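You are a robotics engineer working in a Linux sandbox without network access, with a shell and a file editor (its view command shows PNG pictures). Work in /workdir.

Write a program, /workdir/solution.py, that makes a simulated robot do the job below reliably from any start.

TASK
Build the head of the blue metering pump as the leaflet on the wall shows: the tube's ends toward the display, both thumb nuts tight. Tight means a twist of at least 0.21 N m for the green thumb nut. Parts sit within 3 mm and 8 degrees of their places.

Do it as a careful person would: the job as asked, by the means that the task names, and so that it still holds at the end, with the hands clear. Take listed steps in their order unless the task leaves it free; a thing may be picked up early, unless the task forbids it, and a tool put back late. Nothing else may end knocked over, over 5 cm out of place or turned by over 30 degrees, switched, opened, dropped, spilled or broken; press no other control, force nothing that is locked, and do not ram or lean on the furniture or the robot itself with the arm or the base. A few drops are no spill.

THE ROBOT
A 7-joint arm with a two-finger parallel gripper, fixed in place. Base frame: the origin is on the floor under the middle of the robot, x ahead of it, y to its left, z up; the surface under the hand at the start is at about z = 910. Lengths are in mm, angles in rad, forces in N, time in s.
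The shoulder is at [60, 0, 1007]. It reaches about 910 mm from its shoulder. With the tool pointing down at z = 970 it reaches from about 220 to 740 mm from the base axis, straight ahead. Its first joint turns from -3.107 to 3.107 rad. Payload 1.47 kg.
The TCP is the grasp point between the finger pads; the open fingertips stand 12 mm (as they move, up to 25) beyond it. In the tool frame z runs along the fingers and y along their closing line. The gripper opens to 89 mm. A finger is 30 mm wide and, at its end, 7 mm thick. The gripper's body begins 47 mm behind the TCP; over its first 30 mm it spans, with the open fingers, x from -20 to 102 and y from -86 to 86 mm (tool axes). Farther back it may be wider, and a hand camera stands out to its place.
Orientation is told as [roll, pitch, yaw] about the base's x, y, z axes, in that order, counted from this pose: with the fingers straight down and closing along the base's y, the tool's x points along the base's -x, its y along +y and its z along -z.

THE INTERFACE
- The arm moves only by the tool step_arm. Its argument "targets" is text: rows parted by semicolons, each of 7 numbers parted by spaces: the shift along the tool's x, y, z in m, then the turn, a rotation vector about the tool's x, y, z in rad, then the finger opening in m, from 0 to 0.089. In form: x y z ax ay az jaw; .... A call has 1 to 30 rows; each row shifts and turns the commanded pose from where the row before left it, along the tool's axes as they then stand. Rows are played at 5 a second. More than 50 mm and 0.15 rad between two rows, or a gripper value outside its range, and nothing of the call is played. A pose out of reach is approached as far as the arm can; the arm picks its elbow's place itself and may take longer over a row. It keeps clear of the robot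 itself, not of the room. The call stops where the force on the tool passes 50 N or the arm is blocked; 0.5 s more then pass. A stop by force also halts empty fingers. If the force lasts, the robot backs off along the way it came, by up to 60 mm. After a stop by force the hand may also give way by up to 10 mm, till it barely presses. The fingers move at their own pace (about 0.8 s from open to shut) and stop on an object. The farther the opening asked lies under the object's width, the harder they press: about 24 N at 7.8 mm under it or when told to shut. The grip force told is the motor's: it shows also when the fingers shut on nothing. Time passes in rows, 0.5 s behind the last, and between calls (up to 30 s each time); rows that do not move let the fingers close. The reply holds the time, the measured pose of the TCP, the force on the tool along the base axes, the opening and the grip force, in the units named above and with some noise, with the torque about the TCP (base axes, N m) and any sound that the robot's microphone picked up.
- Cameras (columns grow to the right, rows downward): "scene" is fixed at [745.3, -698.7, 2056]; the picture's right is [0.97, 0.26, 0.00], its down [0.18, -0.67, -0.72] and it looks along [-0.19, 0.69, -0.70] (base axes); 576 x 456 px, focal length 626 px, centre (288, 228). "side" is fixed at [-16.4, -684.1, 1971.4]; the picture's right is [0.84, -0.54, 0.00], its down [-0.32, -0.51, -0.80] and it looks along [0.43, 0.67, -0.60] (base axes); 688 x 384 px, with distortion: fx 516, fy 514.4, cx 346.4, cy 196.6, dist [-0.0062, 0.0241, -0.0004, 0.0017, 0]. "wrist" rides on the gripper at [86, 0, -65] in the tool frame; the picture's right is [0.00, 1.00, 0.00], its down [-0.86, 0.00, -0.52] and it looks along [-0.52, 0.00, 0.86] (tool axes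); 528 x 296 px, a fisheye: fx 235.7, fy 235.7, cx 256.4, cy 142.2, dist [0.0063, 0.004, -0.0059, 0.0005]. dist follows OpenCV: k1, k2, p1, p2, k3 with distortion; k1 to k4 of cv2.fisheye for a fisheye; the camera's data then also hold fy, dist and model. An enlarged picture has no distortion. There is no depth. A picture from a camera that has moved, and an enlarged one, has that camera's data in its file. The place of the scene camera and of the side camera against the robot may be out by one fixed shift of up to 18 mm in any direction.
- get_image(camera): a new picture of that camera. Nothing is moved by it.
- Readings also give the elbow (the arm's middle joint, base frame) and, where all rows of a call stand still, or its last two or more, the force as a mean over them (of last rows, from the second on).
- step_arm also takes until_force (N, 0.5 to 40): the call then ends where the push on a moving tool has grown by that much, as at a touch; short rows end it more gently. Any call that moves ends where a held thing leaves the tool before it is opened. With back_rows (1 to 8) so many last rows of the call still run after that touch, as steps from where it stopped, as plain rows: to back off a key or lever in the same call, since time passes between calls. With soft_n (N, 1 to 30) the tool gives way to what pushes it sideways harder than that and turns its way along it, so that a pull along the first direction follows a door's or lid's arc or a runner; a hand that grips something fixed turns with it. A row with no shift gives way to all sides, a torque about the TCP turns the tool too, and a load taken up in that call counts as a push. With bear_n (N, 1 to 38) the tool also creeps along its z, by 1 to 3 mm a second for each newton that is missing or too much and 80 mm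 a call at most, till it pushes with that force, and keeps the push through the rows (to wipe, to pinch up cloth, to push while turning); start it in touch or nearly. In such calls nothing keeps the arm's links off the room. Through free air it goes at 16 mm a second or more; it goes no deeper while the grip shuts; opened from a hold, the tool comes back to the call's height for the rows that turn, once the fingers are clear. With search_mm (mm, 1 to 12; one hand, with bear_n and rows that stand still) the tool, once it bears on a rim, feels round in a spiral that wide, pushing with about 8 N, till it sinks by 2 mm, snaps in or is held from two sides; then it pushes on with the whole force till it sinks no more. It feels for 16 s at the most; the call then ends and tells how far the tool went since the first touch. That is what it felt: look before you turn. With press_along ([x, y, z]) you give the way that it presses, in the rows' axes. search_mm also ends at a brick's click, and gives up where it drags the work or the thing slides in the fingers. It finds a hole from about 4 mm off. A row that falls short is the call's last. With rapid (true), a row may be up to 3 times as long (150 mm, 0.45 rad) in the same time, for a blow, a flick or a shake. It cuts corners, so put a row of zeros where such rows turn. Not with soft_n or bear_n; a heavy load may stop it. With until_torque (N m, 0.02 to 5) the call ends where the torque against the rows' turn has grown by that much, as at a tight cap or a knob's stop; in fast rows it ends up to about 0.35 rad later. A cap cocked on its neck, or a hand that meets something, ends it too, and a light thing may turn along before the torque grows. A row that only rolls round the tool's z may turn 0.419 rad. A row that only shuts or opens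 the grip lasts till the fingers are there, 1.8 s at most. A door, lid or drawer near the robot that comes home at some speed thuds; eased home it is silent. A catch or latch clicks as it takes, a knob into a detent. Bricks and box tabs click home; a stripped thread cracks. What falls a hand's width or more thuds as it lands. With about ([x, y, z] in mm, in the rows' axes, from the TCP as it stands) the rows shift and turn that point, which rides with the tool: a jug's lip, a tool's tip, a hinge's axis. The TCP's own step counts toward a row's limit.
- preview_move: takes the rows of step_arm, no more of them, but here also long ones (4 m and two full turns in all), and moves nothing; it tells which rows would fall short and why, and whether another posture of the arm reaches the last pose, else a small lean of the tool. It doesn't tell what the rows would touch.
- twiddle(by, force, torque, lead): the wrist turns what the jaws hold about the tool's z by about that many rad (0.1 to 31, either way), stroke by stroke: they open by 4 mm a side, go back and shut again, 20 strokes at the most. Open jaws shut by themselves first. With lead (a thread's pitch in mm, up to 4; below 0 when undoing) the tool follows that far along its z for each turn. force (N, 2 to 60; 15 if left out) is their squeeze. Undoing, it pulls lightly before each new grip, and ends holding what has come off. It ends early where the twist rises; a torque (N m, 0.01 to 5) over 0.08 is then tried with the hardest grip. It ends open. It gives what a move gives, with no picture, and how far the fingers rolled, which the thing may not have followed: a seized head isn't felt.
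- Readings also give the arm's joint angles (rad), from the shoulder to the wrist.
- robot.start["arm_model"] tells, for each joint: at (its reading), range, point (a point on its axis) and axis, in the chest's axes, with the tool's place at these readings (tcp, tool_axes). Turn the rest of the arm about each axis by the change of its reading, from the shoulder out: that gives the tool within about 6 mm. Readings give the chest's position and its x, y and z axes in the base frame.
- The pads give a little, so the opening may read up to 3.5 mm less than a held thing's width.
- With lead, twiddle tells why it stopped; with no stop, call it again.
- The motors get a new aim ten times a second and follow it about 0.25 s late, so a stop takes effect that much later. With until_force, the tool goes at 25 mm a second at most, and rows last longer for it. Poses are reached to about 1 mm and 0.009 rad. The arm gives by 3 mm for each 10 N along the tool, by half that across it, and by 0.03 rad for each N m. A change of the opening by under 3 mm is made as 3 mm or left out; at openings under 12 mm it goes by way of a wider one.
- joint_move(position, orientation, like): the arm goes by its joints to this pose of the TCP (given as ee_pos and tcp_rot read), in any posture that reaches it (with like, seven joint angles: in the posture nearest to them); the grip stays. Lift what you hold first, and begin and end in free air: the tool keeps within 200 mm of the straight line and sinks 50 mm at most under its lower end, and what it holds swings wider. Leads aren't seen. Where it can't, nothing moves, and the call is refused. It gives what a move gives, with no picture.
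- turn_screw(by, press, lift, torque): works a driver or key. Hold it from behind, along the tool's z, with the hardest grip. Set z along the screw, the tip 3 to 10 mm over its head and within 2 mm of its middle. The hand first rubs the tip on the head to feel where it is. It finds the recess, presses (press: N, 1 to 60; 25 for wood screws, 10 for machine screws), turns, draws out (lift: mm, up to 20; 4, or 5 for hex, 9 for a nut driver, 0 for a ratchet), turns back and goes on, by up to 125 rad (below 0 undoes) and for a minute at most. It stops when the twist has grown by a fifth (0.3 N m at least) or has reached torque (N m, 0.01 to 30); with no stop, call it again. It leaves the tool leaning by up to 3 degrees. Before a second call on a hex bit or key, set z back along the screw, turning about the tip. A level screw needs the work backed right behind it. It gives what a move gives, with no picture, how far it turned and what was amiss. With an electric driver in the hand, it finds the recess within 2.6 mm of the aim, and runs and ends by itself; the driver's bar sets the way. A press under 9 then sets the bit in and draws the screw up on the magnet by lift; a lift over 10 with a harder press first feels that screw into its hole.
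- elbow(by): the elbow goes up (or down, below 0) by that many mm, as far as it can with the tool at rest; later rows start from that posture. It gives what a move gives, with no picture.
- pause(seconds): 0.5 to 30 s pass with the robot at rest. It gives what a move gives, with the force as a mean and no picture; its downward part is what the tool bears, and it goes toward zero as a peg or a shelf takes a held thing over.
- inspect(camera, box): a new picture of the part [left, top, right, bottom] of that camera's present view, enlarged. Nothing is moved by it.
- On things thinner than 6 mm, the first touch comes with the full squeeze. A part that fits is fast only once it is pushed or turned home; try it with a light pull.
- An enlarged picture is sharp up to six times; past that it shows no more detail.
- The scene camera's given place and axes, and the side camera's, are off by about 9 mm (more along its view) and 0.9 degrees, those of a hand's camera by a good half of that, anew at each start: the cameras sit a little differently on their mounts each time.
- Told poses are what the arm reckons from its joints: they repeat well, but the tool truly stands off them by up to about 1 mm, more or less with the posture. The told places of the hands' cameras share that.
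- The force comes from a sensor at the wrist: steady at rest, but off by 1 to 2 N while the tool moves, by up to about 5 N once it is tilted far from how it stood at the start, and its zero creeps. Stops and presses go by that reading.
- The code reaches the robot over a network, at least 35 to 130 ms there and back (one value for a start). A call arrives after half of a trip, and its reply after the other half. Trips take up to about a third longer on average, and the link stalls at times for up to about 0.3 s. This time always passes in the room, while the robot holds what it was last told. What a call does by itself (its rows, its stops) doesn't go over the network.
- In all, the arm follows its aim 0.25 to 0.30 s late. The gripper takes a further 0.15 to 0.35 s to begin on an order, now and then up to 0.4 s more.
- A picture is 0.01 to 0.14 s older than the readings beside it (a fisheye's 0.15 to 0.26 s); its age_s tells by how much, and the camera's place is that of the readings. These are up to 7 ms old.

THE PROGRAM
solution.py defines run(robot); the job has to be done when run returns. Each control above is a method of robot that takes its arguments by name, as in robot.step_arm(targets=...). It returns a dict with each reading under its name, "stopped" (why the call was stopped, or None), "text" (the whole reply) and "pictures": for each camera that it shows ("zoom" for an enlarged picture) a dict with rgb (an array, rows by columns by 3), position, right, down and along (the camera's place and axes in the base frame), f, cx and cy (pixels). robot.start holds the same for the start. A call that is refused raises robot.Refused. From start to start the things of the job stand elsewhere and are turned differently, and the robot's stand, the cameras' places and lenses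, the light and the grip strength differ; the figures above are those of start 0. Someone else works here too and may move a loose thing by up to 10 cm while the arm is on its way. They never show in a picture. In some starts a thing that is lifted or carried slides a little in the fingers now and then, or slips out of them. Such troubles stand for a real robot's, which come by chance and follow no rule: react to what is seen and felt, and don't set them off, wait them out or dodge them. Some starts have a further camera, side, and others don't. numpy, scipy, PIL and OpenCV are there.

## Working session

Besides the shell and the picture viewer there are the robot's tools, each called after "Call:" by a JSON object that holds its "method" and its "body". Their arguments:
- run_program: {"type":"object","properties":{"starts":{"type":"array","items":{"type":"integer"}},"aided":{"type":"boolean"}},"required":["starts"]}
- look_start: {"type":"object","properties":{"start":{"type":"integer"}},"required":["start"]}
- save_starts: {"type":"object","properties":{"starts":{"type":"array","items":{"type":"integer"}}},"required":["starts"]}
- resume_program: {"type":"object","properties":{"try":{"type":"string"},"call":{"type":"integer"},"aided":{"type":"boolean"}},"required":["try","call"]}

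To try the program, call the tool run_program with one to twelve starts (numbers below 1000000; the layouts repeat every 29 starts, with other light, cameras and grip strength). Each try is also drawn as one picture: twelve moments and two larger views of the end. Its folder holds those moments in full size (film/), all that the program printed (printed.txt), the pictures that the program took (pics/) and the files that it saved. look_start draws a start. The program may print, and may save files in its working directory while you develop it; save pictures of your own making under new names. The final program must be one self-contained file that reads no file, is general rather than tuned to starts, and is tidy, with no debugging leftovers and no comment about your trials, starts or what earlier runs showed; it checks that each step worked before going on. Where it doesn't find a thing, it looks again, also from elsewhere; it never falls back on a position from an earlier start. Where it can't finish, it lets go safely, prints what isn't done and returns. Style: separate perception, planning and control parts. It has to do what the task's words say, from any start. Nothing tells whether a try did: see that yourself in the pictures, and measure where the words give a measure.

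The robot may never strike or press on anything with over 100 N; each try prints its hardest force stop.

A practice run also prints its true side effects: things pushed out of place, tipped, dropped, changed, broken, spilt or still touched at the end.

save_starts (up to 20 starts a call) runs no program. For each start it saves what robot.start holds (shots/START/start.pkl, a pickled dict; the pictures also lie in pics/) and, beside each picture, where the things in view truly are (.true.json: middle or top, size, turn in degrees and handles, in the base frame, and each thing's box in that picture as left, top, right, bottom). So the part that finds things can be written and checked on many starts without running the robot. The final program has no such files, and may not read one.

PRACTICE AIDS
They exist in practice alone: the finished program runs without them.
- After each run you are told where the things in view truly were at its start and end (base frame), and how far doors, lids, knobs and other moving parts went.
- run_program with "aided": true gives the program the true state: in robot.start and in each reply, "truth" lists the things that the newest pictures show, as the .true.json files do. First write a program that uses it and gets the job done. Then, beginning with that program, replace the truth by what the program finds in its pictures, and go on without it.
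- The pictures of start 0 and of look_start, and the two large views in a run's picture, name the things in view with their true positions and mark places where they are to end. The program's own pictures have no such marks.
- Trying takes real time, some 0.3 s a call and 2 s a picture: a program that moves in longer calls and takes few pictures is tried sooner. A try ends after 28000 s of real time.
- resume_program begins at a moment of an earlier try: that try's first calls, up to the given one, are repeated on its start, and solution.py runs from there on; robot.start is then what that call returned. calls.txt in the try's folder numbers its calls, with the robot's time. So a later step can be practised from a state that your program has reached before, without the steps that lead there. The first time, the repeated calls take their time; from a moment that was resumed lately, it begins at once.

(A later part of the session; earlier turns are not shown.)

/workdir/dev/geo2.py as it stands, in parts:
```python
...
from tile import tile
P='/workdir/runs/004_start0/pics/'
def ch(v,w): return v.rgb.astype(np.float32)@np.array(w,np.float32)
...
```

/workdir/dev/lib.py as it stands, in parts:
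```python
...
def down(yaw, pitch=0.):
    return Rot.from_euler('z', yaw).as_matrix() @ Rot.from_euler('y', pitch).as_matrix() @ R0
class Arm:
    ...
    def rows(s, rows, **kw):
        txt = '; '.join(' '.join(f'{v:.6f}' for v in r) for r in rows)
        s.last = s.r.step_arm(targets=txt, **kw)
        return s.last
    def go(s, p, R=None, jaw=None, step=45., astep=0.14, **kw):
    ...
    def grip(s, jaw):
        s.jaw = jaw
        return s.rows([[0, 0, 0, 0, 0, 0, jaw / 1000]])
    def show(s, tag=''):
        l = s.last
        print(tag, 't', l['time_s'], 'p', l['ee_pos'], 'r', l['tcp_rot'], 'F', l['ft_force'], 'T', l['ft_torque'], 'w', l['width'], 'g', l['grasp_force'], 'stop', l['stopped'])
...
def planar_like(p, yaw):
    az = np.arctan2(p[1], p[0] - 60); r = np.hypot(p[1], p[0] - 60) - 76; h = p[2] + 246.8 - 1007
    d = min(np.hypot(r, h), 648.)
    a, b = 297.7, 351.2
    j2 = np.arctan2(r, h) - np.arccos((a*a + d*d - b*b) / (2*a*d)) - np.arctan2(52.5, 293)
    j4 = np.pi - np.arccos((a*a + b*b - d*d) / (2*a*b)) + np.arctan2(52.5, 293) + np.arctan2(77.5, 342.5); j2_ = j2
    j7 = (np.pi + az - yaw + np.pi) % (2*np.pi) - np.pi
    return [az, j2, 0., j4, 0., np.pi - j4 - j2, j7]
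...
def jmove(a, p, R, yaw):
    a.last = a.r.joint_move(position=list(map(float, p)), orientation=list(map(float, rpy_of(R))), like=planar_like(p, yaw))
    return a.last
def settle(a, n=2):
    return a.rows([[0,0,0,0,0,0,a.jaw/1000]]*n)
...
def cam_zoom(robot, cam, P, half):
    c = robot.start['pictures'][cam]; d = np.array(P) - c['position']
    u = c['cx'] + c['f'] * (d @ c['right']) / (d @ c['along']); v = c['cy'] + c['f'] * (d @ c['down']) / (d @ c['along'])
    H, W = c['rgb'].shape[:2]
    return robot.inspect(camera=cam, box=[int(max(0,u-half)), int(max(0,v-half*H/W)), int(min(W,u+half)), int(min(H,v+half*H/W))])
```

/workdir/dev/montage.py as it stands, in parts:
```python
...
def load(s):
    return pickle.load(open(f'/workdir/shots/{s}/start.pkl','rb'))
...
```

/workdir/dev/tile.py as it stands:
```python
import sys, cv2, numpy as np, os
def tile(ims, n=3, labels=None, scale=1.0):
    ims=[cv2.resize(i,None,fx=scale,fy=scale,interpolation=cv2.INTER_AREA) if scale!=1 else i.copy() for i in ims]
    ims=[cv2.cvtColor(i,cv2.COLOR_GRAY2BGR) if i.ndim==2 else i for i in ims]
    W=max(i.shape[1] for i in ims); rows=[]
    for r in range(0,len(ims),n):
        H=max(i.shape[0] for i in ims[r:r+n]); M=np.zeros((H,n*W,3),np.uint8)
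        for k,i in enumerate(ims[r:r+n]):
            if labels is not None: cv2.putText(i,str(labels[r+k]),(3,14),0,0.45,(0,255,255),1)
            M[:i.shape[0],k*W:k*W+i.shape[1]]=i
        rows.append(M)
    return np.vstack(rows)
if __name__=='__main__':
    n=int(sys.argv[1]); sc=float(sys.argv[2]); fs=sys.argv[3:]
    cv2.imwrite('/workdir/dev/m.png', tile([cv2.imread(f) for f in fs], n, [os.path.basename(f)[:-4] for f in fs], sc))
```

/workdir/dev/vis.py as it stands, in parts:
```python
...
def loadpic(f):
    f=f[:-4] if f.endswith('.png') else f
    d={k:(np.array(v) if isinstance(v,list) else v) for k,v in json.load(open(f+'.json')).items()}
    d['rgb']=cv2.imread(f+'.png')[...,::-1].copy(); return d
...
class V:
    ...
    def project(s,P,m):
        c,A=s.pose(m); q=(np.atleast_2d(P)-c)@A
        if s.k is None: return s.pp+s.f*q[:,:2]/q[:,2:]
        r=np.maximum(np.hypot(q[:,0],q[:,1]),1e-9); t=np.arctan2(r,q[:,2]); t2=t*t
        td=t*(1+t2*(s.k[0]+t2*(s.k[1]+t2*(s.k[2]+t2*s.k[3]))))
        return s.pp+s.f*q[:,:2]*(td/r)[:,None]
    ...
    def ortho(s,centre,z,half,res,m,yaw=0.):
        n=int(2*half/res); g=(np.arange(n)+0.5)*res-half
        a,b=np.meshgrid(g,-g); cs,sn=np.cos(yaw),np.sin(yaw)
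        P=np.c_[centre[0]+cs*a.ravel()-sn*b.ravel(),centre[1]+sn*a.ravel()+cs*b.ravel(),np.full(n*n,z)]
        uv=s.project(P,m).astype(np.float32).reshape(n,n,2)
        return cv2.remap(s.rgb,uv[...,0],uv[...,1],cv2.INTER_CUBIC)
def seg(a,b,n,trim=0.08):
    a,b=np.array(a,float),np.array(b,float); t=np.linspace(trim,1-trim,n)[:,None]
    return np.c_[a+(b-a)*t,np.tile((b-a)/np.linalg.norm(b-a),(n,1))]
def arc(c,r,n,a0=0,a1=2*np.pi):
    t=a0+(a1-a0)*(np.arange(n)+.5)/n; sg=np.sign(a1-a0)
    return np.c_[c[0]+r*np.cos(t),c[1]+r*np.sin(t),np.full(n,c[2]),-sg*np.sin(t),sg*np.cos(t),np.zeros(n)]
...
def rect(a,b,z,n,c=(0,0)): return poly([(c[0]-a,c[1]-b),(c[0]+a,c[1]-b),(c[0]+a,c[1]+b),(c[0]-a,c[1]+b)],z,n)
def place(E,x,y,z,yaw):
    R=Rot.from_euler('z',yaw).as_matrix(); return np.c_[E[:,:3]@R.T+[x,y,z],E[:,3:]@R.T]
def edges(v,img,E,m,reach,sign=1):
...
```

Call:
{"method": "run_program", "body": {"starts": [0,7,10]}}

```text
start 0: the program ran to its end; ended at 94 s after 92 calls; force stops 0; side effects: none; picture: runs/005_start0/film.png
truly, at the start (base frame, mm): yellow pump rotor middle [412.0, 350.0, 924.0], turned 43.0 degrees; pump roller middle [457.0, 104.0, 919.0], turned -21.0 degrees; pump roller middle [312.0, 78.0, 919.0], turned -62.0 degrees; pump roller middle [274.0, 333.0, 919.0], turned 169.0 degrees; pump roller middle [547.0, 19.0, 919.0], turned 140.0 degrees; red tube cassette middle [458.0, 492.0, 925.0], turned 81.0 degrees; clear pump cover middle [635.0, 305.0, 931.0], turned -92.0 degrees; green thumb nut middle [368.0, 218.0, 918.0], turned -67.0 degrees; green thumb nut middle [390.0, 138.0, 918.0], turned -67.0 degrees; dirty beaker middle [580.0, -90.0, 946.0], turned -30.0 degrees
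truly, at the end (base frame, mm): yellow pump rotor middle [412.0, 350.0, 924.0], turned 43.0 degrees; pump roller middle [457.0, 104.0, 919.0], turned -21.0 degrees; pump roller middle [312.0, 78.0, 919.0], turned -62.0 degrees; pump roller middle [274.0, 333.0, 919.0], turned 169.0 degrees; pump roller middle [547.0, 19.0, 919.0], turned 140.0 degrees; red tube cassette middle [458.0, 492.0, 925.0], turned 81.0 degrees; clear pump cover middle [635.0, 305.0, 931.0], turned -92.0 degrees; green thumb nut middle [368.0, 218.0, 918.0], turned -67.0 degrees; green thumb nut middle [390.0, 138.0, 918.0], turned -67.0 degrees; metering pump middle [515.0, 220.0, 971.0], turned -90.0 degrees; cover rest middle [635.0, 305.0, 919.0], turned -92.0 degrees; medium measuring cylinder middle [750.0, 180.0, 1010.0], turned -90.0 degrees; kitchen scale tare button middle [714.0, 365.0, 929.0], slid to -0.0 (shut 0.0, open 2.0); top wide drawer middle [472.0, 225.0, 752.0], slid to 0.0 (shut 0.0, open 420.0); dirty beaker middle [580.0, -90.0, 946.0], turned -30.0 degrees; kitchen scale middle [800.0, 420.0, 919.0], turned -90.0 degrees
truly, parts that move: kitchen scale tare button slides from 0 (shut) to 2 (open) mm: -0 at the start, -0 to -0 on the way, -0 at the end; top wide drawer slides from 0 (shut) to 420 (open) mm: 0 at the start, 0 to 0 on the way, 0 at the end
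top None
[0.374, 0.093, 0.086, 1.62, -0.016, 1.429, 0.461] [0.45  0.092 0.    1.621 0.    1.429 0.45 ]
 t 40.1 p [535.3, 220.0, 1089.8] r [-0.003, -0.4, 3.142] F [-0.2, 0.4, 0.4] T [-0.05, -0.05, 0.01] w 88.7 g 0.1 stop None
[0.36, 0.635, -0.009, 0.771, 0.166, 2.105, 0.412] [0.434 0.165 0.    1.487 0.    1.489 0.434]
 t 43.1 p [474.7, 219.8, 1090.5] r [-0.002, 0.398, -3.138] F [-0.3, -0.3, 0.5] T [0.04, -0.01, 0.01] w 88.7 g 0.0 stop None
[0.501, -0.298, 0.065, 2.114, -0.223, 0.995, 0.653] [ 0.487 -0.029  0.     1.72   0.     1.451  0.487]
 t 47.2 p [514.4, 219.8, 1075.0] r [-0.004, 0.002, 1.571] F [0.1, 0.1, 0.3] T [-0.03, 0.03, -0.01] w 88.7 g 0.1 stop None
[0.36, 0.089, 0.098, 1.627, -0.012, 1.424, 2.03] [0.451 0.09  0.    1.624 0.    1.427 2.021]
 t 54.3 p [514.5, 220.3, 1074.4] r [-0.002, 0.0, -1.576] F [0.1, -0.1, 0.1] T [0.02, 0.01, -0.01] w 88.7 g 0.0 stop None
[0.243, 0.096, 0.222, 1.621, -0.019, 1.428, -1.1] [ 0.451  0.091  0.     1.625  0.     1.426 -1.119]
0.2 step [0. 0. 0.]
0.2 step [0. 0. 0.]
0.2 step [1.  0.3 0.1]
0.2 step [1.  0.2 0. ]
0.2 step [1.  0.3 0. ]
0.2 step [1.  0.3 0. ]
0.2 step [1.  0.3 0. ]
0.2 step [2.  0.4 0.1]
0.4 step [ 2.4 -0.5  0.3]
0.4 step [ 2.3 -0.5  0.4]
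0.4 step [ 2.3 -0.5  0.3]
0.4 step [ 1.4 -1.8 -0.1]
0.4 step [ 1.4 -1.6  0. ]
0.4 step [ 1.4 -1.6  0. ]
0.2+z [ 1.9 -2.9  3.3] [-0.003, 0.0, -3.14]
0.2+z [ 2.  -2.8  0.6] [-0.003, -0.002, -3.138]
0.2+z [ 2.9 -2.6  3.3] [-0.003, 0.0, -3.14]
0.2+z [ 2.6 -2.5 -0.3] [-0.003, -0.002, -3.138]
0.2+z [ 2.7 -2.6  3.3] [-0.003, 0.0, -3.138]
0.2+z [ 2.6 -2.4 -0.4] [-0.003, -0.002, -3.14]
0.2+z [ 3.3 -2.2  2.9] [-0.003, 0.0, -3.138]
0.2+z [ 3.2 -2.1 -0.2] [-0.002, -0.002, -3.138]
0.2+z [ 3.2 -2.2  3.7] [-0.003, 0.0, -3.138]
0.2+z [ 3.2 -2.3  0.4] [-0.003, -0.002, -3.138]
down 4 [ 0.1  0.2 -4.4] [-0.003, -0.002, -3.138]
down 4 [ 0.8  0.3 -7.8] [-0.003, 0.0, -3.14]
down 4 [  0.6   0.4 -13.1] [-0.002, -0.002, -3.14]
down 4 [  0.8   0.5 -16.2] [-0.003, -0.002, -3.14]
down 4 [  0.2   0.3 -21. ] [-0.003, -0.002, -3.138]
down 4 [  0.1   0.  -24.3] [-0.003, -0.002, -3.14]
down 4 [  0.4   0.5 -28.4] [-0.003, 0.0, -3.14]
down 4 [  0.4   0.6 -31.9] [-0.003, -0.002, -3.14]
later [  0.4   0.5 -31.8] [-0.003, 0.0, -3.14]
turn [  0.4   0.5 -31.9] [-0.003, 0.0, -3.14]
turn [  0.4   0.5 -31.9] [-0.003, 0.0, -3.14]
turn [  0.4   0.5 -31.8] [-0.003, 0.0, -3.14]
turn [  0.4   0.6 -31.8] [-0.004, 0.0, 3.136]
turn [  0.4   0.6 -31.8] [-0.004, 0.0, 3.136]
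turn [  0.4   0.6 -31.9] [-0.004, 0.0, 3.136]

start 7: the program ran to its end; ended at 63 s after 51 calls; force stops 0; side effects: none; picture: runs/005_start7/film.png
truly, at the start (base frame, mm): yellow pump rotor middle [337.0, 421.0, 924.0], turned -147.0 degrees; pump roller middle [549.0, 82.0, 919.0], turned -166.0 degrees; pump roller middle [350.0, 113.0, 919.0], turned -87.0 degrees; pump roller middle [473.0, 137.0, 919.0], turned 104.0 degrees; pump roller middle [333.0, 152.0, 919.0], turned 137.0 degrees; red tube cassette middle [476.0, 461.0, 925.0], turned -96.0 degrees; clear pump cover middle [604.0, 438.0, 931.0], turned -77.0 degrees; green thumb nut middle [402.0, 281.0, 918.0], turned -59.0 degrees; green thumb nut middle [650.0, 217.0, 918.0], turned -106.0 degrees; metering pump middle [515.0, 270.0, 971.0], turned -90.0 degrees
truly, at the end (base frame, mm): yellow pump rotor middle [337.0, 421.0, 924.0], turned -147.0 degrees; pump roller middle [549.0, 82.0, 919.0], turned -166.0 degrees; pump roller middle [350.0, 113.0, 919.0], turned -87.0 degrees; pump roller middle [473.0, 137.0, 919.0], turned 104.0 degrees; pump roller middle [333.0, 152.0, 919.0], turned 137.0 degrees; red tube cassette middle [476.0, 461.0, 925.0], turned -96.0 degrees; clear pump cover middle [604.0, 438.0, 931.0], turned -77.0 degrees; green thumb nut middle [402.0, 281.0, 918.0], turned -59.0 degrees; green thumb nut middle [650.0, 217.0, 918.0], turned -106.0 degrees; metering pump middle [515.0, 270.0, 971.0], turned -90.0 degrees; cover rest middle [604.0, 438.0, 919.0], turned -77.0 degrees; medium measuring cylinder middle [750.0, 230.0, 1010.0], turned -90.0 degrees; kitchen scale tare button middle [714.0, 415.0, 929.0], slid to -0.0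 (shut 0.0, open 2.0); top wide drawer middle [472.0, 275.0, 752.0], slid to 0.0 (shut 0.0, open 420.0); dirty beaker middle [580.0, -40.0, 946.0], turned -30.0 degrees; kitchen scale middle [800.0, 470.0, 919.0], turned -90.0 degrees
truly, parts that move: kitchen scale tare button slides from 0 (shut) to 2 (open) mm: -0 at the start, -0 to -0 on the way, -0 at the end; top wide drawer slides from 0 (shut) to 420 (open) mm: 0 at the start, 0 to 0 on the way, 0 at the end
03, -0.01, 0.0] w 88.8 g 0.0 stop None
[0.651, 0.188, -0.133, 1.461, 0.026, 1.496, 2.086] [0.536 0.185 0.    1.463 0.    1.493 2.106]
 t 18.9 p [514.6, 269.9, 1090.6] r [-0.002, 0.003, -1.573] F [0.1, -0.4, 0.1] T [0.05, 0.01, 0.01] w 88.8 g 0.0 stop None
[0.429, 0.185, 0.12, 1.461, -0.019, 1.496, -1.019] [ 0.536  0.184  0.     1.46   0.     1.497 -1.034]
 t 22.9 p [515.4, 269.8, 1089.3] r [0.0, 0.0, -0.243] F [0.6, 0.2, 0.1] T [-0.03, 0.09, -0.01] w 88.8 g 0.1 stop None
[0.335, 0.19, 0.229, 1.461, -0.044, 1.496, -2.334] [ 0.535  0.186  0.     1.462  0.     1.494 -2.365]
 t 29.9 p [514.2, 330.4, 1090.3] r [-0.001, 0.002, -3.131] F [0.0, -0.2, 0.1] T [0.03, 0.0, 0.0] w 88.8 g 0.0 stop None
[0.586, 0.316, 0.056, 1.285, -0.017, 1.541, 0.63] [0.629 0.316 0.    1.282 0.    1.543 0.629]
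 t 32.5 p [514.1, 209.8, 1090.6] r [0.0, 0.002, 3.135] F [0.5, 0.1, 0.0] T [-0.02, 0.08, 0.0] w 88.8 g 0.2 stop None
[0.45, 0.079, -0.017, 1.595, 0.002, 1.466, 0.438] [0.433 0.079 0.    1.593 0.    1.469 0.433]
 t 34.9 p [465.7, 270.1, 1089.4] r [0.0, 0.0, 3.142] F [0.0, -0.1, 0.2] T [0.02, 0.0, 0.0] w 88.8 g 0.1 stop None
[0.529, 0.033, 0.061, 1.651, -0.003, 1.457, 0.59] [0.587 0.033 0.    1.651 0.    1.457 0.587]
 t 37.4 p [464.6, 270.1, 1189.6] r [0.0, 0.0, 3.142] F [0.2, -0.2, -0.2] T [0.03, 0.04, -0.02] w 88.8 g 0.1 stop None
[0.529, 0.134, 0.07, 1.23, -0.01, 1.777, 0.597] [0.589 0.133 0.    1.231 0.    1.777 0.589]
 t 40.0 p [515.2, 269.8, 1075.6] r [0.0, 0.0, 3.142] F [0.5, 0.0, 0.1] T [-0.01, 0.08, -0.01] w 88.8 g 0.0 stop None
[0.489, 0.18, 0.052, 1.511, -0.01, 1.452, 0.543] [0.535 0.179 0.    1.511 0.    1.452 0.535]
 t 42.9 p [533.9, 270.4, 1089.2] r [0.0, -0.377, -3.14] F [-0.1, 0.0, 0.4] T [0.01, -0.03, 0.04] w 88.8 g 0.0 stop None
[0.414, 0.803, 0.07, 0.485, 0.143, 2.187, 0.532] [0.519 0.25  0.    1.378 0.    1.514 0.519]
 t 46.2 p [475.6, 269.5, 1089.5] r [0.002, 0.396, 3.136] F [0.8, 0.1, -0.2] T [-0.04, 0.1, -0.04] w 88.8 g 0.0 stop None
[0.646, -0.194, 0.026, 2.009, -0.281, 1.028, 0.787] [0.575 0.062 0.    1.618 0.    1.463 0.575]
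 t 50.5 p [514.3, 270.4, 1075.5] r [-0.007, 0.0, 1.574] F [0.3, -0.1, -0.1] T [0.01, 0.05, 0.0] w 88.8 g 0.0 stop None
[0.539, 0.171, -0.002, 1.522, -0.003, 1.442, 2.105] [0.537 0.177 0.    1.513 0.    1.451 2.107]
 t 58.0 p [514.3, 270.5, 1075.7] r [0.005, -0.002, -1.581] F [0.5, 0.0, -0.1] T [0.0, 0.06, -0.01] w 88.8 g 0.1 stop None
[0.339, 0.18, 0.227, 1.515, -0.044, 1.449, -0.993] [ 0.537  0.177  0.     1.512  0.     1.452 -1.033]

start 10: the program ran to its end; ended at 65 s after 51 calls; force stops 0; side effects: none; picture: runs/005_start10/film.png
truly, at the start (base frame, mm): yellow pump rotor middle [236.0, 372.0, 924.0], turned 145.0 degrees; pump roller middle [485.0, 58.0, 919.0], turned 71.0 degrees; pump roller middle [341.0, 88.0, 919.0], turned 92.0 degrees; pump roller middle [369.0, -42.0, 919.0], turned -126.0 degrees; pump roller middle [291.0, 97.0, 919.0], turned 170.0 degrees; red tube cassette middle [372.0, 359.0, 925.0], turned 22.0 degrees; clear pump cover middle [523.0, 383.0, 931.0], turned -90.0 degrees; green thumb nut middle [587.0, 138.0, 918.0], turned -11.0 degrees; green thumb nut middle [292.0, 189.0, 918.0], turned 176.0 degrees; metering pump middle [465.0, 170.0, 971.0], turned -90.0 degrees; cover rest middle [523.0, 383.0, 919.0], turned -90.0 degrees
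truly, at the end (base frame, mm): yellow pump rotor middle [236.0, 372.0, 924.0], turned 145.0 degrees; pump roller middle [485.0, 58.0, 919.0], turned 71.0 degrees; pump roller middle [341.0, 88.0, 919.0], turned 92.0 degrees; pump roller middle [369.0, -42.0, 919.0], turned -126.0 degrees; pump roller middle [291.0, 97.0, 919.0], turned 170.0 degrees; red tube cassette middle [372.0, 359.0, 925.0], turned 22.0 degrees; clear pump cover middle [523.0, 383.0, 931.0], turned -90.0 degrees; green thumb nut middle [587.0, 138.0, 918.0], turned -11.0 degrees; green thumb nut middle [292.0, 189.0, 918.0], turned 176.0 degrees; metering pump middle [465.0, 170.0, 971.0], turned -90.0 degrees; medium measuring cylinder middle [700.0, 130.0, 1010.0], turned -90.0 degrees; cover rest middle [523.0, 383.0, 919.0], turned -90.0 degrees; kitchen scale tare button middle [664.0, 315.0, 929.0], slid to -0.0 (shut 0.0, open 2.0); dirty beaker middle [530.0, -140.0, 946.0], turned -30.0 degrees; kitchen scale middle [750.0, 370.0, 919.0], turned -90.0 degrees; reagent bottle cap middle [850.0, 110.0, 1040.0], turned -98.0 degrees
truly, parts that move: kitchen scale tare button slides from 0 (shut) to 2 (open) mm: -0 at the start, -0 to -0 on the way, -0 at the end
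9  0.     1.829  0.     1.442  1.968]
 t 19.3 p [465.3, 170.5, 1090.0] r [-0.005, 0.002, -1.576] F [-0.1, 0.3, -0.1] T [-0.04, -0.01, 0.0] w 88.9 g 0.0 stop None
[0.483, -0.127, -0.08, 1.826, -0.007, 1.445, -1.161] [ 0.398 -0.13   0.     1.831  0.     1.441 -1.172]
 t 23.3 p [464.6, 169.6, 1090.3] r [0.0, -0.006, -0.243] F [0.1, -0.1, -0.1] T [0.02, 0.02, 0.01] w 88.9 g 0.1 stop None
[0.545, -0.138, -0.134, 1.838, -0.023, 1.436, -2.484] [ 0.397 -0.134  0.     1.834  0.     1.441 -2.503]
 t 30.4 p [465.1, 229.7, 1090.4] r [-0.002, -0.005, 3.142] F [-0.2, -0.2, 0.0] T [0.03, -0.03, 0.0] w 88.9 g 0.1 stop None
[0.433, -0.038, 0.079, 1.731, 0.007, 1.454, 0.511] [ 0.516 -0.042  0.     1.734  0.     1.449  0.516]
 t 34.6 p [464.8, 110.0, 1089.6] r [-0.002, 0.005, -3.14] F [0.0, 0.1, -0.1] T [-0.02, 0.01, 0.0] w 88.9 g 0.0 stop None
[0.319, -0.204, -0.049, 1.908, -0.009, 1.431, 0.272] [ 0.265 -0.198  0.     1.901  0.     1.439  0.265]
 t 37.0 p [415.1, 169.9, 1090.0] r [0.003, -0.005, -3.14] F [0.1, 0.0, 0.2] T [0.01, 0.01, 0.0] w 88.9 g 0.1 stop None
[0.379, -0.279, 0.058, 1.976, 0.016, 1.452, 0.431] [ 0.446 -0.285  0.     1.982  0.     1.445  0.446]
 t 39.6 p [414.4, 170.0, 1189.9] r [-0.003, 0.004, 3.135] F [-0.2, -0.2, 0.0] T [0.03, -0.02, -0.01] w 88.9 g 0.1 stop None
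[0.37, -0.208, 0.063, 1.616, 0.014, 1.73, 0.442] [ 0.447 -0.205  0.     1.613  0.     1.734  0.447]
 t 42.2 p [464.7, 170.4, 1075.1] r [0.0, -0.003, -3.138] F [-0.1, 0.0, 0.2] T [0.01, -0.01, 0.0] w 88.9 g 0.1 stop None
[0.347, -0.133, 0.047, 1.876, 0.007, 1.401, 0.389] [ 0.399 -0.136  0.     1.879  0.     1.398  0.399]
 t 44.8 p [485.5, 169.7, 1090.0] r [0.002, -0.398, -3.139] F [0.0, -0.5, 0.2] T [0.07, -0.01, -0.03] w 88.9 g 0.1 stop None
[0.3, 0.29, 0.012, 1.297, 0.122, 1.934, 0.332] [ 0.379 -0.068  0.     1.765  0.     1.445  0.379]
 t 48.3 p [424.6, 170.5, 1090.1] r [0.002, 0.401, 3.138] F [-0.3, 0.2, -0.7] T [-0.04, -0.07, 0.0] w 88.9 g 0.0 stop None
[0.41, -0.541, 0.101, 2.311, -0.166, 1.021, 0.571] [ 0.437 -0.255  0.     1.954  0.     1.443  0.437]
 t 52.7 p [465.3, 169.8, 1075.0] r [0.005, -0.004, 1.572] F [0.0, 0.1, 0.2] T [-0.02, 0.02, 0.0] w 88.9 g 0.1 stop None
[0.127, -0.136, 0.246, 1.874, 0.038, 1.403, 1.934] [ 0.397 -0.135  0.     1.879  0.     1.398  1.967]
 t 60.1 p [464.4, 170.2, 1075.2] r [0.004, -0.002, -1.571] F [-0.1, 0.1, 0.2] T [-0.01, 0.0, 0.0] w 88.9 g 0.1 stop None
[0.307, -0.14, 0.086, 1.883, 0.009, 1.395, -1.182] [ 0.398 -0.137  0.     1.88   0.     1.398 -1.172]
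```

```bash
cd /workdir/dev; cat > geo3.py <<'EOF'
from vis import *
import vis
def ch(v,w): return v.rgb.astype(np.float32)@np.array(w,np.float32)
for st,C in ((0,(515,220)),(7,(515,270)),(10,(465,170))):
    fs=sorted(glob.glob(f'/workdir/runs/005_start{st}/pics/*zoom.png'))
    views=[V(loadpic(f)) for f in fs[:13]]
    x=np.r_[np.zeros(6),C[0],C[1],0,56,69,977.]
    def model(x): return place(rect(x[9],x[10],0,30),x[6],x[7],x[11],x[8])
    for reach in (30,20,10,4,3):
        obs=[edges(v,ch(v,[1,0,-.4]),model(x),x[:6],reach) for v in views]
        def res(x,use=range(13),fix=False):
            E=model(x)
            return np.concatenate([(((views[i].project(E[:,:3],x[:6])-obs[i][0])*obs[i][1]).sum(1))*(obs[i][2]>4) for i in use]+[x[:3]/50,x[3:6]/0.1]+([(x[9:11]-[56,69])*100] if fix else []))
        r=least_squares(res,x,loss='soft_l1',f_scale=0.5,x_scale='jac'); x=r.x
    def sh(x): return np.r_[x[:3],x[3:6]*1000,x[6]-C[0],x[7]-C[1],x[8]*1000,x[9:]]
    print(st,sh(x), np.median(np.abs(r.fun)))
    if st==0: print(r.fun[:13*120].reshape(13,4,30).mean(2).T)
    np.save(f'm{st}.npy',x)
    for use in ([0,1,2,3,4,5,6,7,8,11,12],[0,1,2,4,5,7,9,10],[0,1,2,4,5,7],[0,1,2,7,10]):
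        r=least_squares(lambda x:res(x,use),x,loss='soft_l1',f_scale=0.5,x_scale='jac'); print('  ',sh(r.x),use)
EOF
python3 geo3.py
```

```text
0 [  0.34    2.467  -4.41    3.758  -2.742  -2.271   0.088   0.67   -1.816  55.606  68.534 978.027] 0.30685300198664134
[[ 0.33  -0.7    0.347 -0.099  0.329  0.054  0.168 -0.309  0.603  0.87  -0.349 -1.214 -0.036]
 [ 0.667 -0.047 -0.489 -0.01   0.67   0.09  -0.16  -0.009  0.376  0.127 -0.017 -0.512 -0.018]
 [ 0.223 -0.168 -0.233 -0.62   0.48  -0.283  0.123  0.129 -0.437 -0.229  0.253  0.347  0.824]
 [ 0.13  -0.522  0.578 -0.096 -0.051 -0.092 -0.272 -0.433 -0.448  0.363  0.029  0.488  0.217]]
   [  0.213  -8.206  13.368   3.959  -1.9    -3.076   0.078   0.688  -0.857  55.595  68.506 957.348] [0, 1, 2, 3, 4, 5, 6, 7, 8, 11, 12]
   [  0.079   2.464  -4.348   3.725  -2.05   -2.196   0.059   0.751  -1.229  55.572  68.502 978.021] [0, 1, 2, 4, 5, 7, 9, 10]
   [ -0.194  -9.664  15.784   3.798  -0.256  -3.605   0.039   0.723   0.664  55.543  68.454 954.644] [0, 1, 2, 4, 5, 7]
   [  0.376   2.348  -4.96    3.102  -3.564  -1.942   0.097   0.713  -2.084  55.805  68.788 977.863] [0, 1, 2, 7, 10]
7 [  0.297  -0.739  -2.442  -3.255  -5.249   3.586   0.544   0.108  -0.592  55.748  68.713 977.924] 0.2978856167369581
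   [  0.42    3.998 -10.14   -2.862  -5.996   4.421   0.561   0.103  -1.727  55.778  68.724 986.898] [0, 1, 2, 3, 4, 5, 6, 7, 8, 11, 12]
   [  0.004  -1.051  -2.743  -4.778  -3.698   2.252   0.532   0.088   1.477  55.745  68.747 978.036] [0, 1, 2, 4, 5, 7, 9, 10]
   [  -0.109   12.12   -24.231   -3.927   -3.332    2.931    0.622    0.027    0.843   55.732   68.726 1003.251] [0, 1, 2, 4, 5, 7]
   [ -0.059  -0.921  -2.133  -3.19   -3.348   2.664   0.605   0.126   1.094  55.725  68.72  977.609] [0, 1, 2, 7, 10]
10 [  0.105   1.19   -0.171 -17.627   6.371  -1.153   1.271  -0.111   1.751  55.687  68.589 977.324] 0.31327675249183595
   [ -0.026  -7.902  14.66  -17.847   7.058  -1.542   1.324  -0.087   2.392  55.748  68.643 959.809] [0, 1, 2, 3, 4, 5, 6, 7, 8, 11, 12]
   [ -0.244   0.921  -0.713 -18.874   7.281  -0.353   1.295  -0.064   1.476  55.828  68.767 977.266] [0, 1, 2, 4, 5, 7, 9, 10]
   [   0.173   25.211  -40.555  -17.664    4.096    3.235    1.294   -0.163   -3.104   55.81    68.777 1023.902] [0, 1, 2, 4, 5, 7]
   [ -0.602   0.972   0.103 -17.267   9.685  -2.707   1.367   0.009   4.192  55.749  68.674 976.802] [0, 1, 2, 7, 10]
```

```bash
cd /workdir/dev; cat > geo4.py <<'EOF'
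from vis import *
from tile import tile
def ch(v,w): return v.rgb.astype(np.float32)@np.array(w,np.float32)
ims=[]
for st in (0,7,10):
    X=np.load(f'm{st}.npy'); m=X[:6]
    fs=sorted(glob.glob(f'/workdir/runs/005_start{st}/pics/*zoom.png'))
    views=[V(loadpic(f)) for f in fs[:13]]
    poses=[]
    for v in views:
        x=np.r_[X[6],X[7],X[11],X[8]]
        mod=lambda x: place(rect(55.7,68.7,0,30),*x)
        for reach in (4,3):
            q,n,s=edges(v,ch(v,[1,0,-.4]),mod(x),m,reach)
            x=least_squares(lambda x:((v.project(mod(x)[:,:3],m)-q)*n).sum(1)*(s>4),x,loss='soft_l1',f_scale=0.3,x_scale='jac').x
        poses.append(x)
    print(np.array(poses).std(0))
    # shaft top, stud tips
    for name,p0,mk,sg in (('shaft',[8,0,13,4.6],lambda p:rect(p[3],p[3],p[2],8,p[:2]),0),('studL',[8,53,54,2.],lambda p:arc(p[:3],p[3],24),0),('studR',[8,-53,54,2.],lambda p:arc(p[:3],p[3],24),0)):
        p=np.array(p0,float)
        for reach in (4,3,2,2):
            obs=[edges(v,ch(v,[.3,.4,.3]),place(mk(p),*x),m,reach,sg) for v,x in zip(views,poses)]
            r=least_squares(lambda p:np.concatenate([((v.project(place(mk(p),*x)[:,:3],m)-q)*n).sum(1)*(s>2) for v,x,(q,n,s) in zip(views,poses,obs)]),p,loss='cauchy',f_scale=0.5); p=r.x
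        print(st,name,p,np.median(np.abs(r.fun)))
        if st==7 and name!='studR':
            for i in (8,11,12,3):
                v,x=views[i],poses[i]; c=place(np.r_[p[:3],0,0,0][None],*x)[0]
                im=v.ortho(c,c[2],10,.06,m,x[3])[...,::-1].copy(); N=im.shape[0]
                for k in (-5,0,5):
                    for j in (-5,0,5): cv2.drawMarker(im,(int(N/2+k/.06),int(N/2+j/.06)),(255,0,0),0,7,1)
                ims.append(im)
cv2.imwrite('m.png',tile(ims,4))
EOF
python3 geo4.py
```

```text
[0.246 0.192 0.227 0.001]
0 shaft [ 8.914 -0.109 15.8    4.66 ] 0.17906901802540331
0 studL [ 5.932 53.448 52.632  3.057] 0.0
0 studR [  8.364 -53.751  53.978   2.723] 0.0
[0.23  0.124 0.221 0.   ]
7 shaft [ 8.895  0.002 16.105  4.708] 0.07312260288503922
7 studL [ 7.932 53.889 52.137  2.894] 0.0
7 studR [  9.317 -53.991  53.5     3.248] 0.0
[0.308 0.19  0.283 0.   ]
10 shaft [ 8.87  -0.073 16.195  4.741] 0.08476284335071711
10 studL [ 8.42  52.949 53.659  2.535] 0.0
10 studR [  8.751 -53.581  54.663   3.23 ] 0.0
```

View /workdir/dev/m.png

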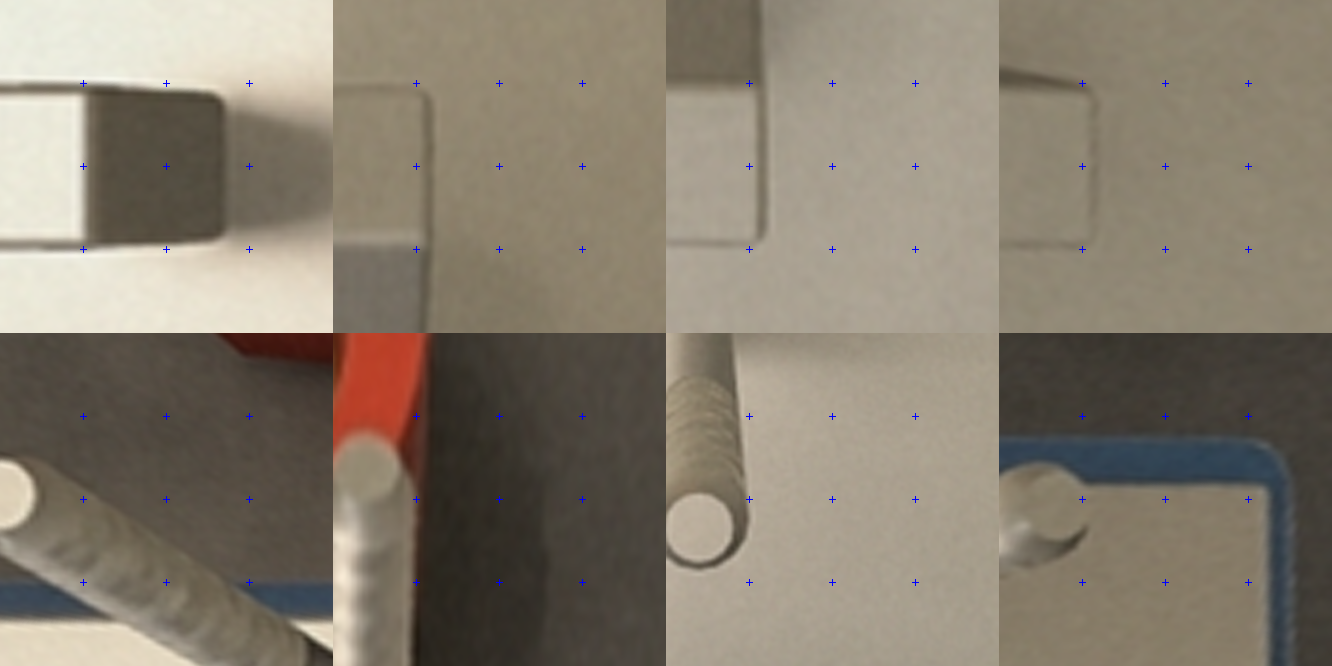

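```bash
cd /workdir/dev; sed -i "s/\[8,0,13,4.6\]/[0,0,16,4.6]/; s/\[8,53,54,2.\]/[0,53,54,2.]/; s/\[8,-53,54,2.\]/[0,-53,54,2.]/; s/\*(s>2) for v,x/*(s>1) for v,x/" geo4.py; python3 geo4.py
```

```text
[0.246 0.192 0.227 0.001]
0 shaft [-0.307 -0.026 16.281  4.793] 0.739092577136286
0 studL [-0.021 52.975 54.348  2.014] 0.22014916058577494
0 studR [ -0.011 -53.155  54.323   2.007] 0.2259907256202001
[0.23  0.124 0.221 0.   ]
7 shaft [-0.374  0.057 16.34   4.678] 0.7923431341606659
7 studL [-0.137 53.021 54.412  2.007] 0.19480209536513768
7 studR [ -0.14  -52.999  54.417   2.007] 0.1509642934302765
[0.308 0.19  0.283 0.   ]
10 shaft [-0.265  0.112 16.331  4.455] 0.8211910543518117
10 studL [-0.261 52.919 54.437  2.004] 0.18672436067669618
10 studR [ -0.241 -53.15   54.34    2.008] 0.18464359232672778
```

View /workdir/dev/m.png

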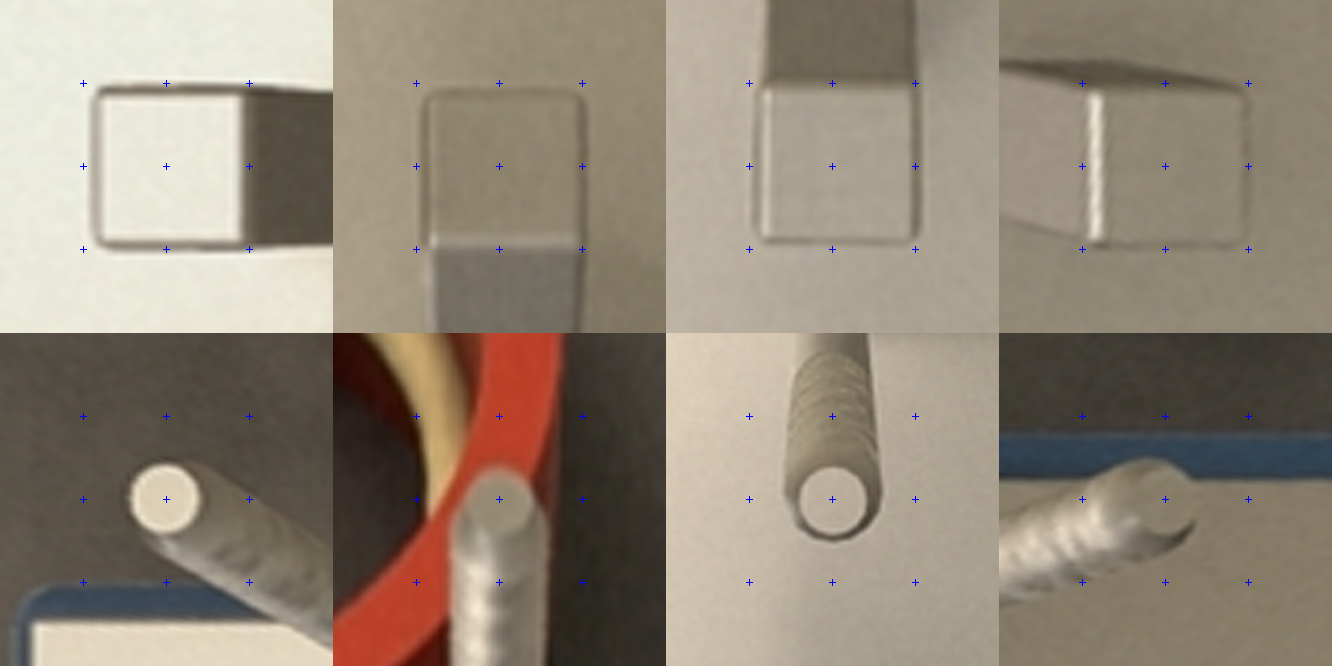

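```bash
cd /workdir/dev; cat > geo5.py <<'EOF'
from vis import *
from tile import tile
def ch(v,w): return v.rgb.astype(np.float32)@np.array(w,np.float32)
m=np.load('m0.npy')[:6]; P='/workdir/runs/004_start0/pics/'
def fit(title,names,par,pose0,mk,reaches=(14,8,4,2,2)):
    vs=[V(loadpic(P+n+'_zoom')) for n in names]; K=list(par); nv=len(vs)
    x=np.r_[[par[k] for k in K],np.tile(pose0,nv)].astype(float); x0=x.copy()
    def mods(x): 
        p=dict(zip(K,x)); return [(v,w,sg,place(E,*x[len(K)+4*i:len(K)+4*i+4])) for i,v in enumerate(vs) for w,sg,E in mk(p)]
    for k,reach in enumerate(reaches):
        obs=[edges(v,ch(v,w),E,m,reach,sg) for v,w,sg,E in mods(x)]
        def res(x):
            po=x[len(K):].reshape(nv,4)
            return np.concatenate([((v.project(E[:,:3],m)-q)*n).sum(1)*(s>1.5) for (v,w,sg,E),(q,n,s) in zip(mods(x),obs)]+[(x-x0)[:len(K)]*(10 if k<2 else .1),(po[:,2]-pose0[2])*1,(po-po.mean(0))[:,:2].ravel()*1])
        r=least_squares(res,x,loss='cauchy',f_scale=max(.5,reach/5),x_scale='jac'); x=r.x
    print(title,{k:round(v,2) for k,v in zip(K,x.tolist())},x[len(K):],np.median(np.abs(r.fun)))
    out=[]
    for v in vs:
        im=v.rgb[...,::-1].copy()
        for vv,w,sg,E in mods(x):
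            if vv is v:
                for u in v.project(E[:,:3],m): cv2.circle(im,tuple(int(round(a*16)) for a in u),10,(255,255,0),-1,cv2.LINE_AA,4)
        out.append(im)
    return out
ims=fit('rotor',['069','077'],dict(R=27,h=8,s=5.4,pr=22,tr=2),[412,350,910,np.radians(43)],lambda p:[([1,0,-1],1,arc([0,0,p['h']],p['R'],60)),([1,0,-1],-1,rect(p['s'],p['s'],p['h'],8))]+[([0,0,1],1,arc([p['pr']*np.cos(a),p['pr']*np.sin(a),28],p['tr'],12)) for a in np.arange(4)*np.pi/2])[:1]
def cas(p):
    o=[arc([0,0,30],p['Ro'],40,.35,np.pi-.35),arc([0,0,30],p['Ri'],40,np.pi,0)]
    for s in (1,-1):
        o.append(arc([s*p['hx'],0,30],p['hr'],16,2*np.pi,0))
        pts=[(p['Ri'],0),(p['Ri'],-p['f']),(p['w'],-p['f']),(p['w'],p['b']),(47,p['b'])]
        for a,b in zip(pts,pts[1:]):
            a,b=(s*a[0],a[1],30),(s*b[0],b[1],30)
            o.append(seg(a,b,8) if s>0 else seg(b,a,8))
    return [([1,0,0],1,np.vstack(o))]
ims+=fit('cassette',['085','094','086','095'],dict(Ro=47.5,Ri=39.5,hx=53,hr=3.5,f=22,b=12,w=64),[458,492,910,np.radians(81)],cas,(20,10,4,2,2))[:1]
ims+=fit('nut',['121'],dict(R=13.6,hr=3.4),[368,218,910,0],lambda p:[([0,1,0],1,arc([0,0,16],p['R'],60)),([0,1,0],-1,arc([0,0,16],p['hr'],30))])
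cv2.imwrite('m.png',tile(ims,3))
EOF
python3 geo5.py
```

```text
rotor {'R': 26.92, 'h': 9.75, 's': 5.41, 'pr': 21.99, 'tr': 1.83} [412.245 350.887 910.131   0.741 412.384 350.768 909.923   0.741] 0.16568745800719362
cassette {'Ro': 47.93, 'Ri': 39.61, 'hx': 53.02, 'hr': 3.61, 'f': 21.93, 'b': 11.96, 'w': 63.95} [458.457 492.511 909.993   1.416 458.616 492.417 910.08    1.416 458.46  492.452 910.132   1.417 458.729 492.421 909.834   1.416] 0.14993367247454487
nut {'R': 15.39, 'hr': 3.84} [ 367.851  218.819  910.002 2620.956] 0.16864021504602178
```

View /workdir/dev/m.png

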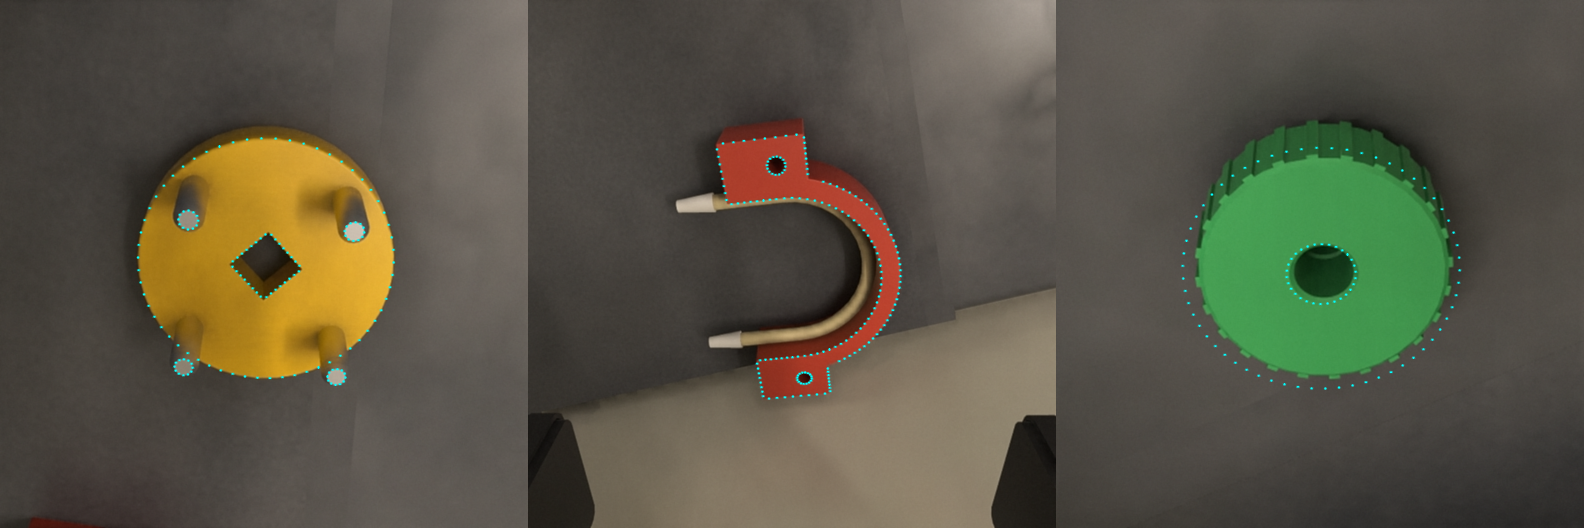

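```bash
cd /workdir; sed -i 's/j2_ = j2//' dev/lib.py; cat > dev/e4.py <<'EOF'
import sys
def run(robot):
    sys.stdout=open('log.txt','w',buffering=1)
    a = Arm(robot); pi=np.pi
    c=robot.start['pictures']['scene']; P=np.array([330,120,1090.])
    d=P-c['position']; az=np.arctan2(d[1],d[0])
    jmove(a, [330,120,1150], down(az+pi/2), az+pi/2); settle(a)
    poses=[]
    for yaw in (az+pi/2, az+pi):
        a.go(P, down(yaw)); settle(a)
        for j in (89,40):
            a.grip(j); settle(a); a.show(); poses.append((a.p,a.R))
            cam_zoom(robot,'scene',P+[0,0,110],150)
    pickle.dump(poses,open('poses.pkl','wb'))
    for j in (89,70,56,40,28,19,8):
        a.grip(j); a.go([330,30,950]); settle(a)
        a.rows([[0,0,.001,0,0,0,j/1000]]*30, until_force=4); a.show(f'touch {j}'); settle(a,3); a.show('   ')
        if j==89: print(a.last['text'])
        a.rows([[0,0,-.01,0,0,0,j/1000]]); settle(a); a.show('   up10')
EOF
cat dev/lib.py dev/e4.py > solution.py
```

```text
(no output)
```

Call:
{"method": "run_program", "body": {"starts": [4]}}

```text
start 4: the program ran to its end; ended at 99 s after 67 calls; force stops 0; side effects: none; picture: runs/006_start4/film.png
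truly, at the start (base frame, mm): yellow pump rotor middle [309.0, 296.0, 924.0], turned 25.0 degrees; pump roller middle [289.0, 380.0, 919.0], turned 73.0 degrees; pump roller middle [379.0, 101.0, 919.0], turned 178.0 degrees; pump roller middle [495.0, -9.0, 919.0], turned -100.0 degrees; pump roller middle [366.0, 165.0, 919.0], turned -168.0 degrees; red tube cassette middle [398.0, 442.0, 925.0], turned 94.0 degrees; clear pump cover middle [570.0, 411.0, 931.0], turned -79.0 degrees; green thumb nut middle [584.0, 266.0, 918.0], turned -69.0 degrees; green thumb nut middle [364.0, -50.0, 918.0], turned 111.0 degrees; metering pump middle [465.0, 220.0, 971.0], turned -90.0 degrees; dirty beaker middle [530.0, -90.0, 946.0], turned -30.0 degrees
truly, at the end (base frame, mm): yellow pump rotor middle [309.0, 296.0, 924.0], turned 25.0 degrees; pump roller middle [289.0, 380.0, 919.0], turned 73.0 degrees; pump roller middle [379.0, 101.0, 919.0], turned 178.0 degrees; pump roller middle [495.0, -9.0, 919.0], turned -100.0 degrees; pump roller middle [366.0, 165.0, 919.0], turned -168.0 degrees; red tube cassette middle [398.0, 442.0, 925.0], turned 94.0 degrees; clear pump cover middle [570.0, 411.0, 931.0], turned -79.0 degrees; green thumb nut middle [584.0, 266.0, 918.0], turned -69.0 degrees; green thumb nut middle [364.0, -50.0, 918.0], turned 111.0 degrees; metering pump middle [465.0, 220.0, 971.0], turned -90.0 degrees; dirty beaker middle [530.0, -90.0, 946.0], turned -30.0 degrees; medium measuring cylinder middle [700.0, 180.0, 1010.0], turned -90.0 degrees
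truly, parts that move: kitchen scale tare button slides from 0 (shut) to 2 (open) mm: -0 at the start, -0 to -0 on the way, -0 at the end; middle wide drawer slides from 0 (shut) to 420 (open) mm: 0 at the start, 0 to 0 on the way, 0 at the end
```

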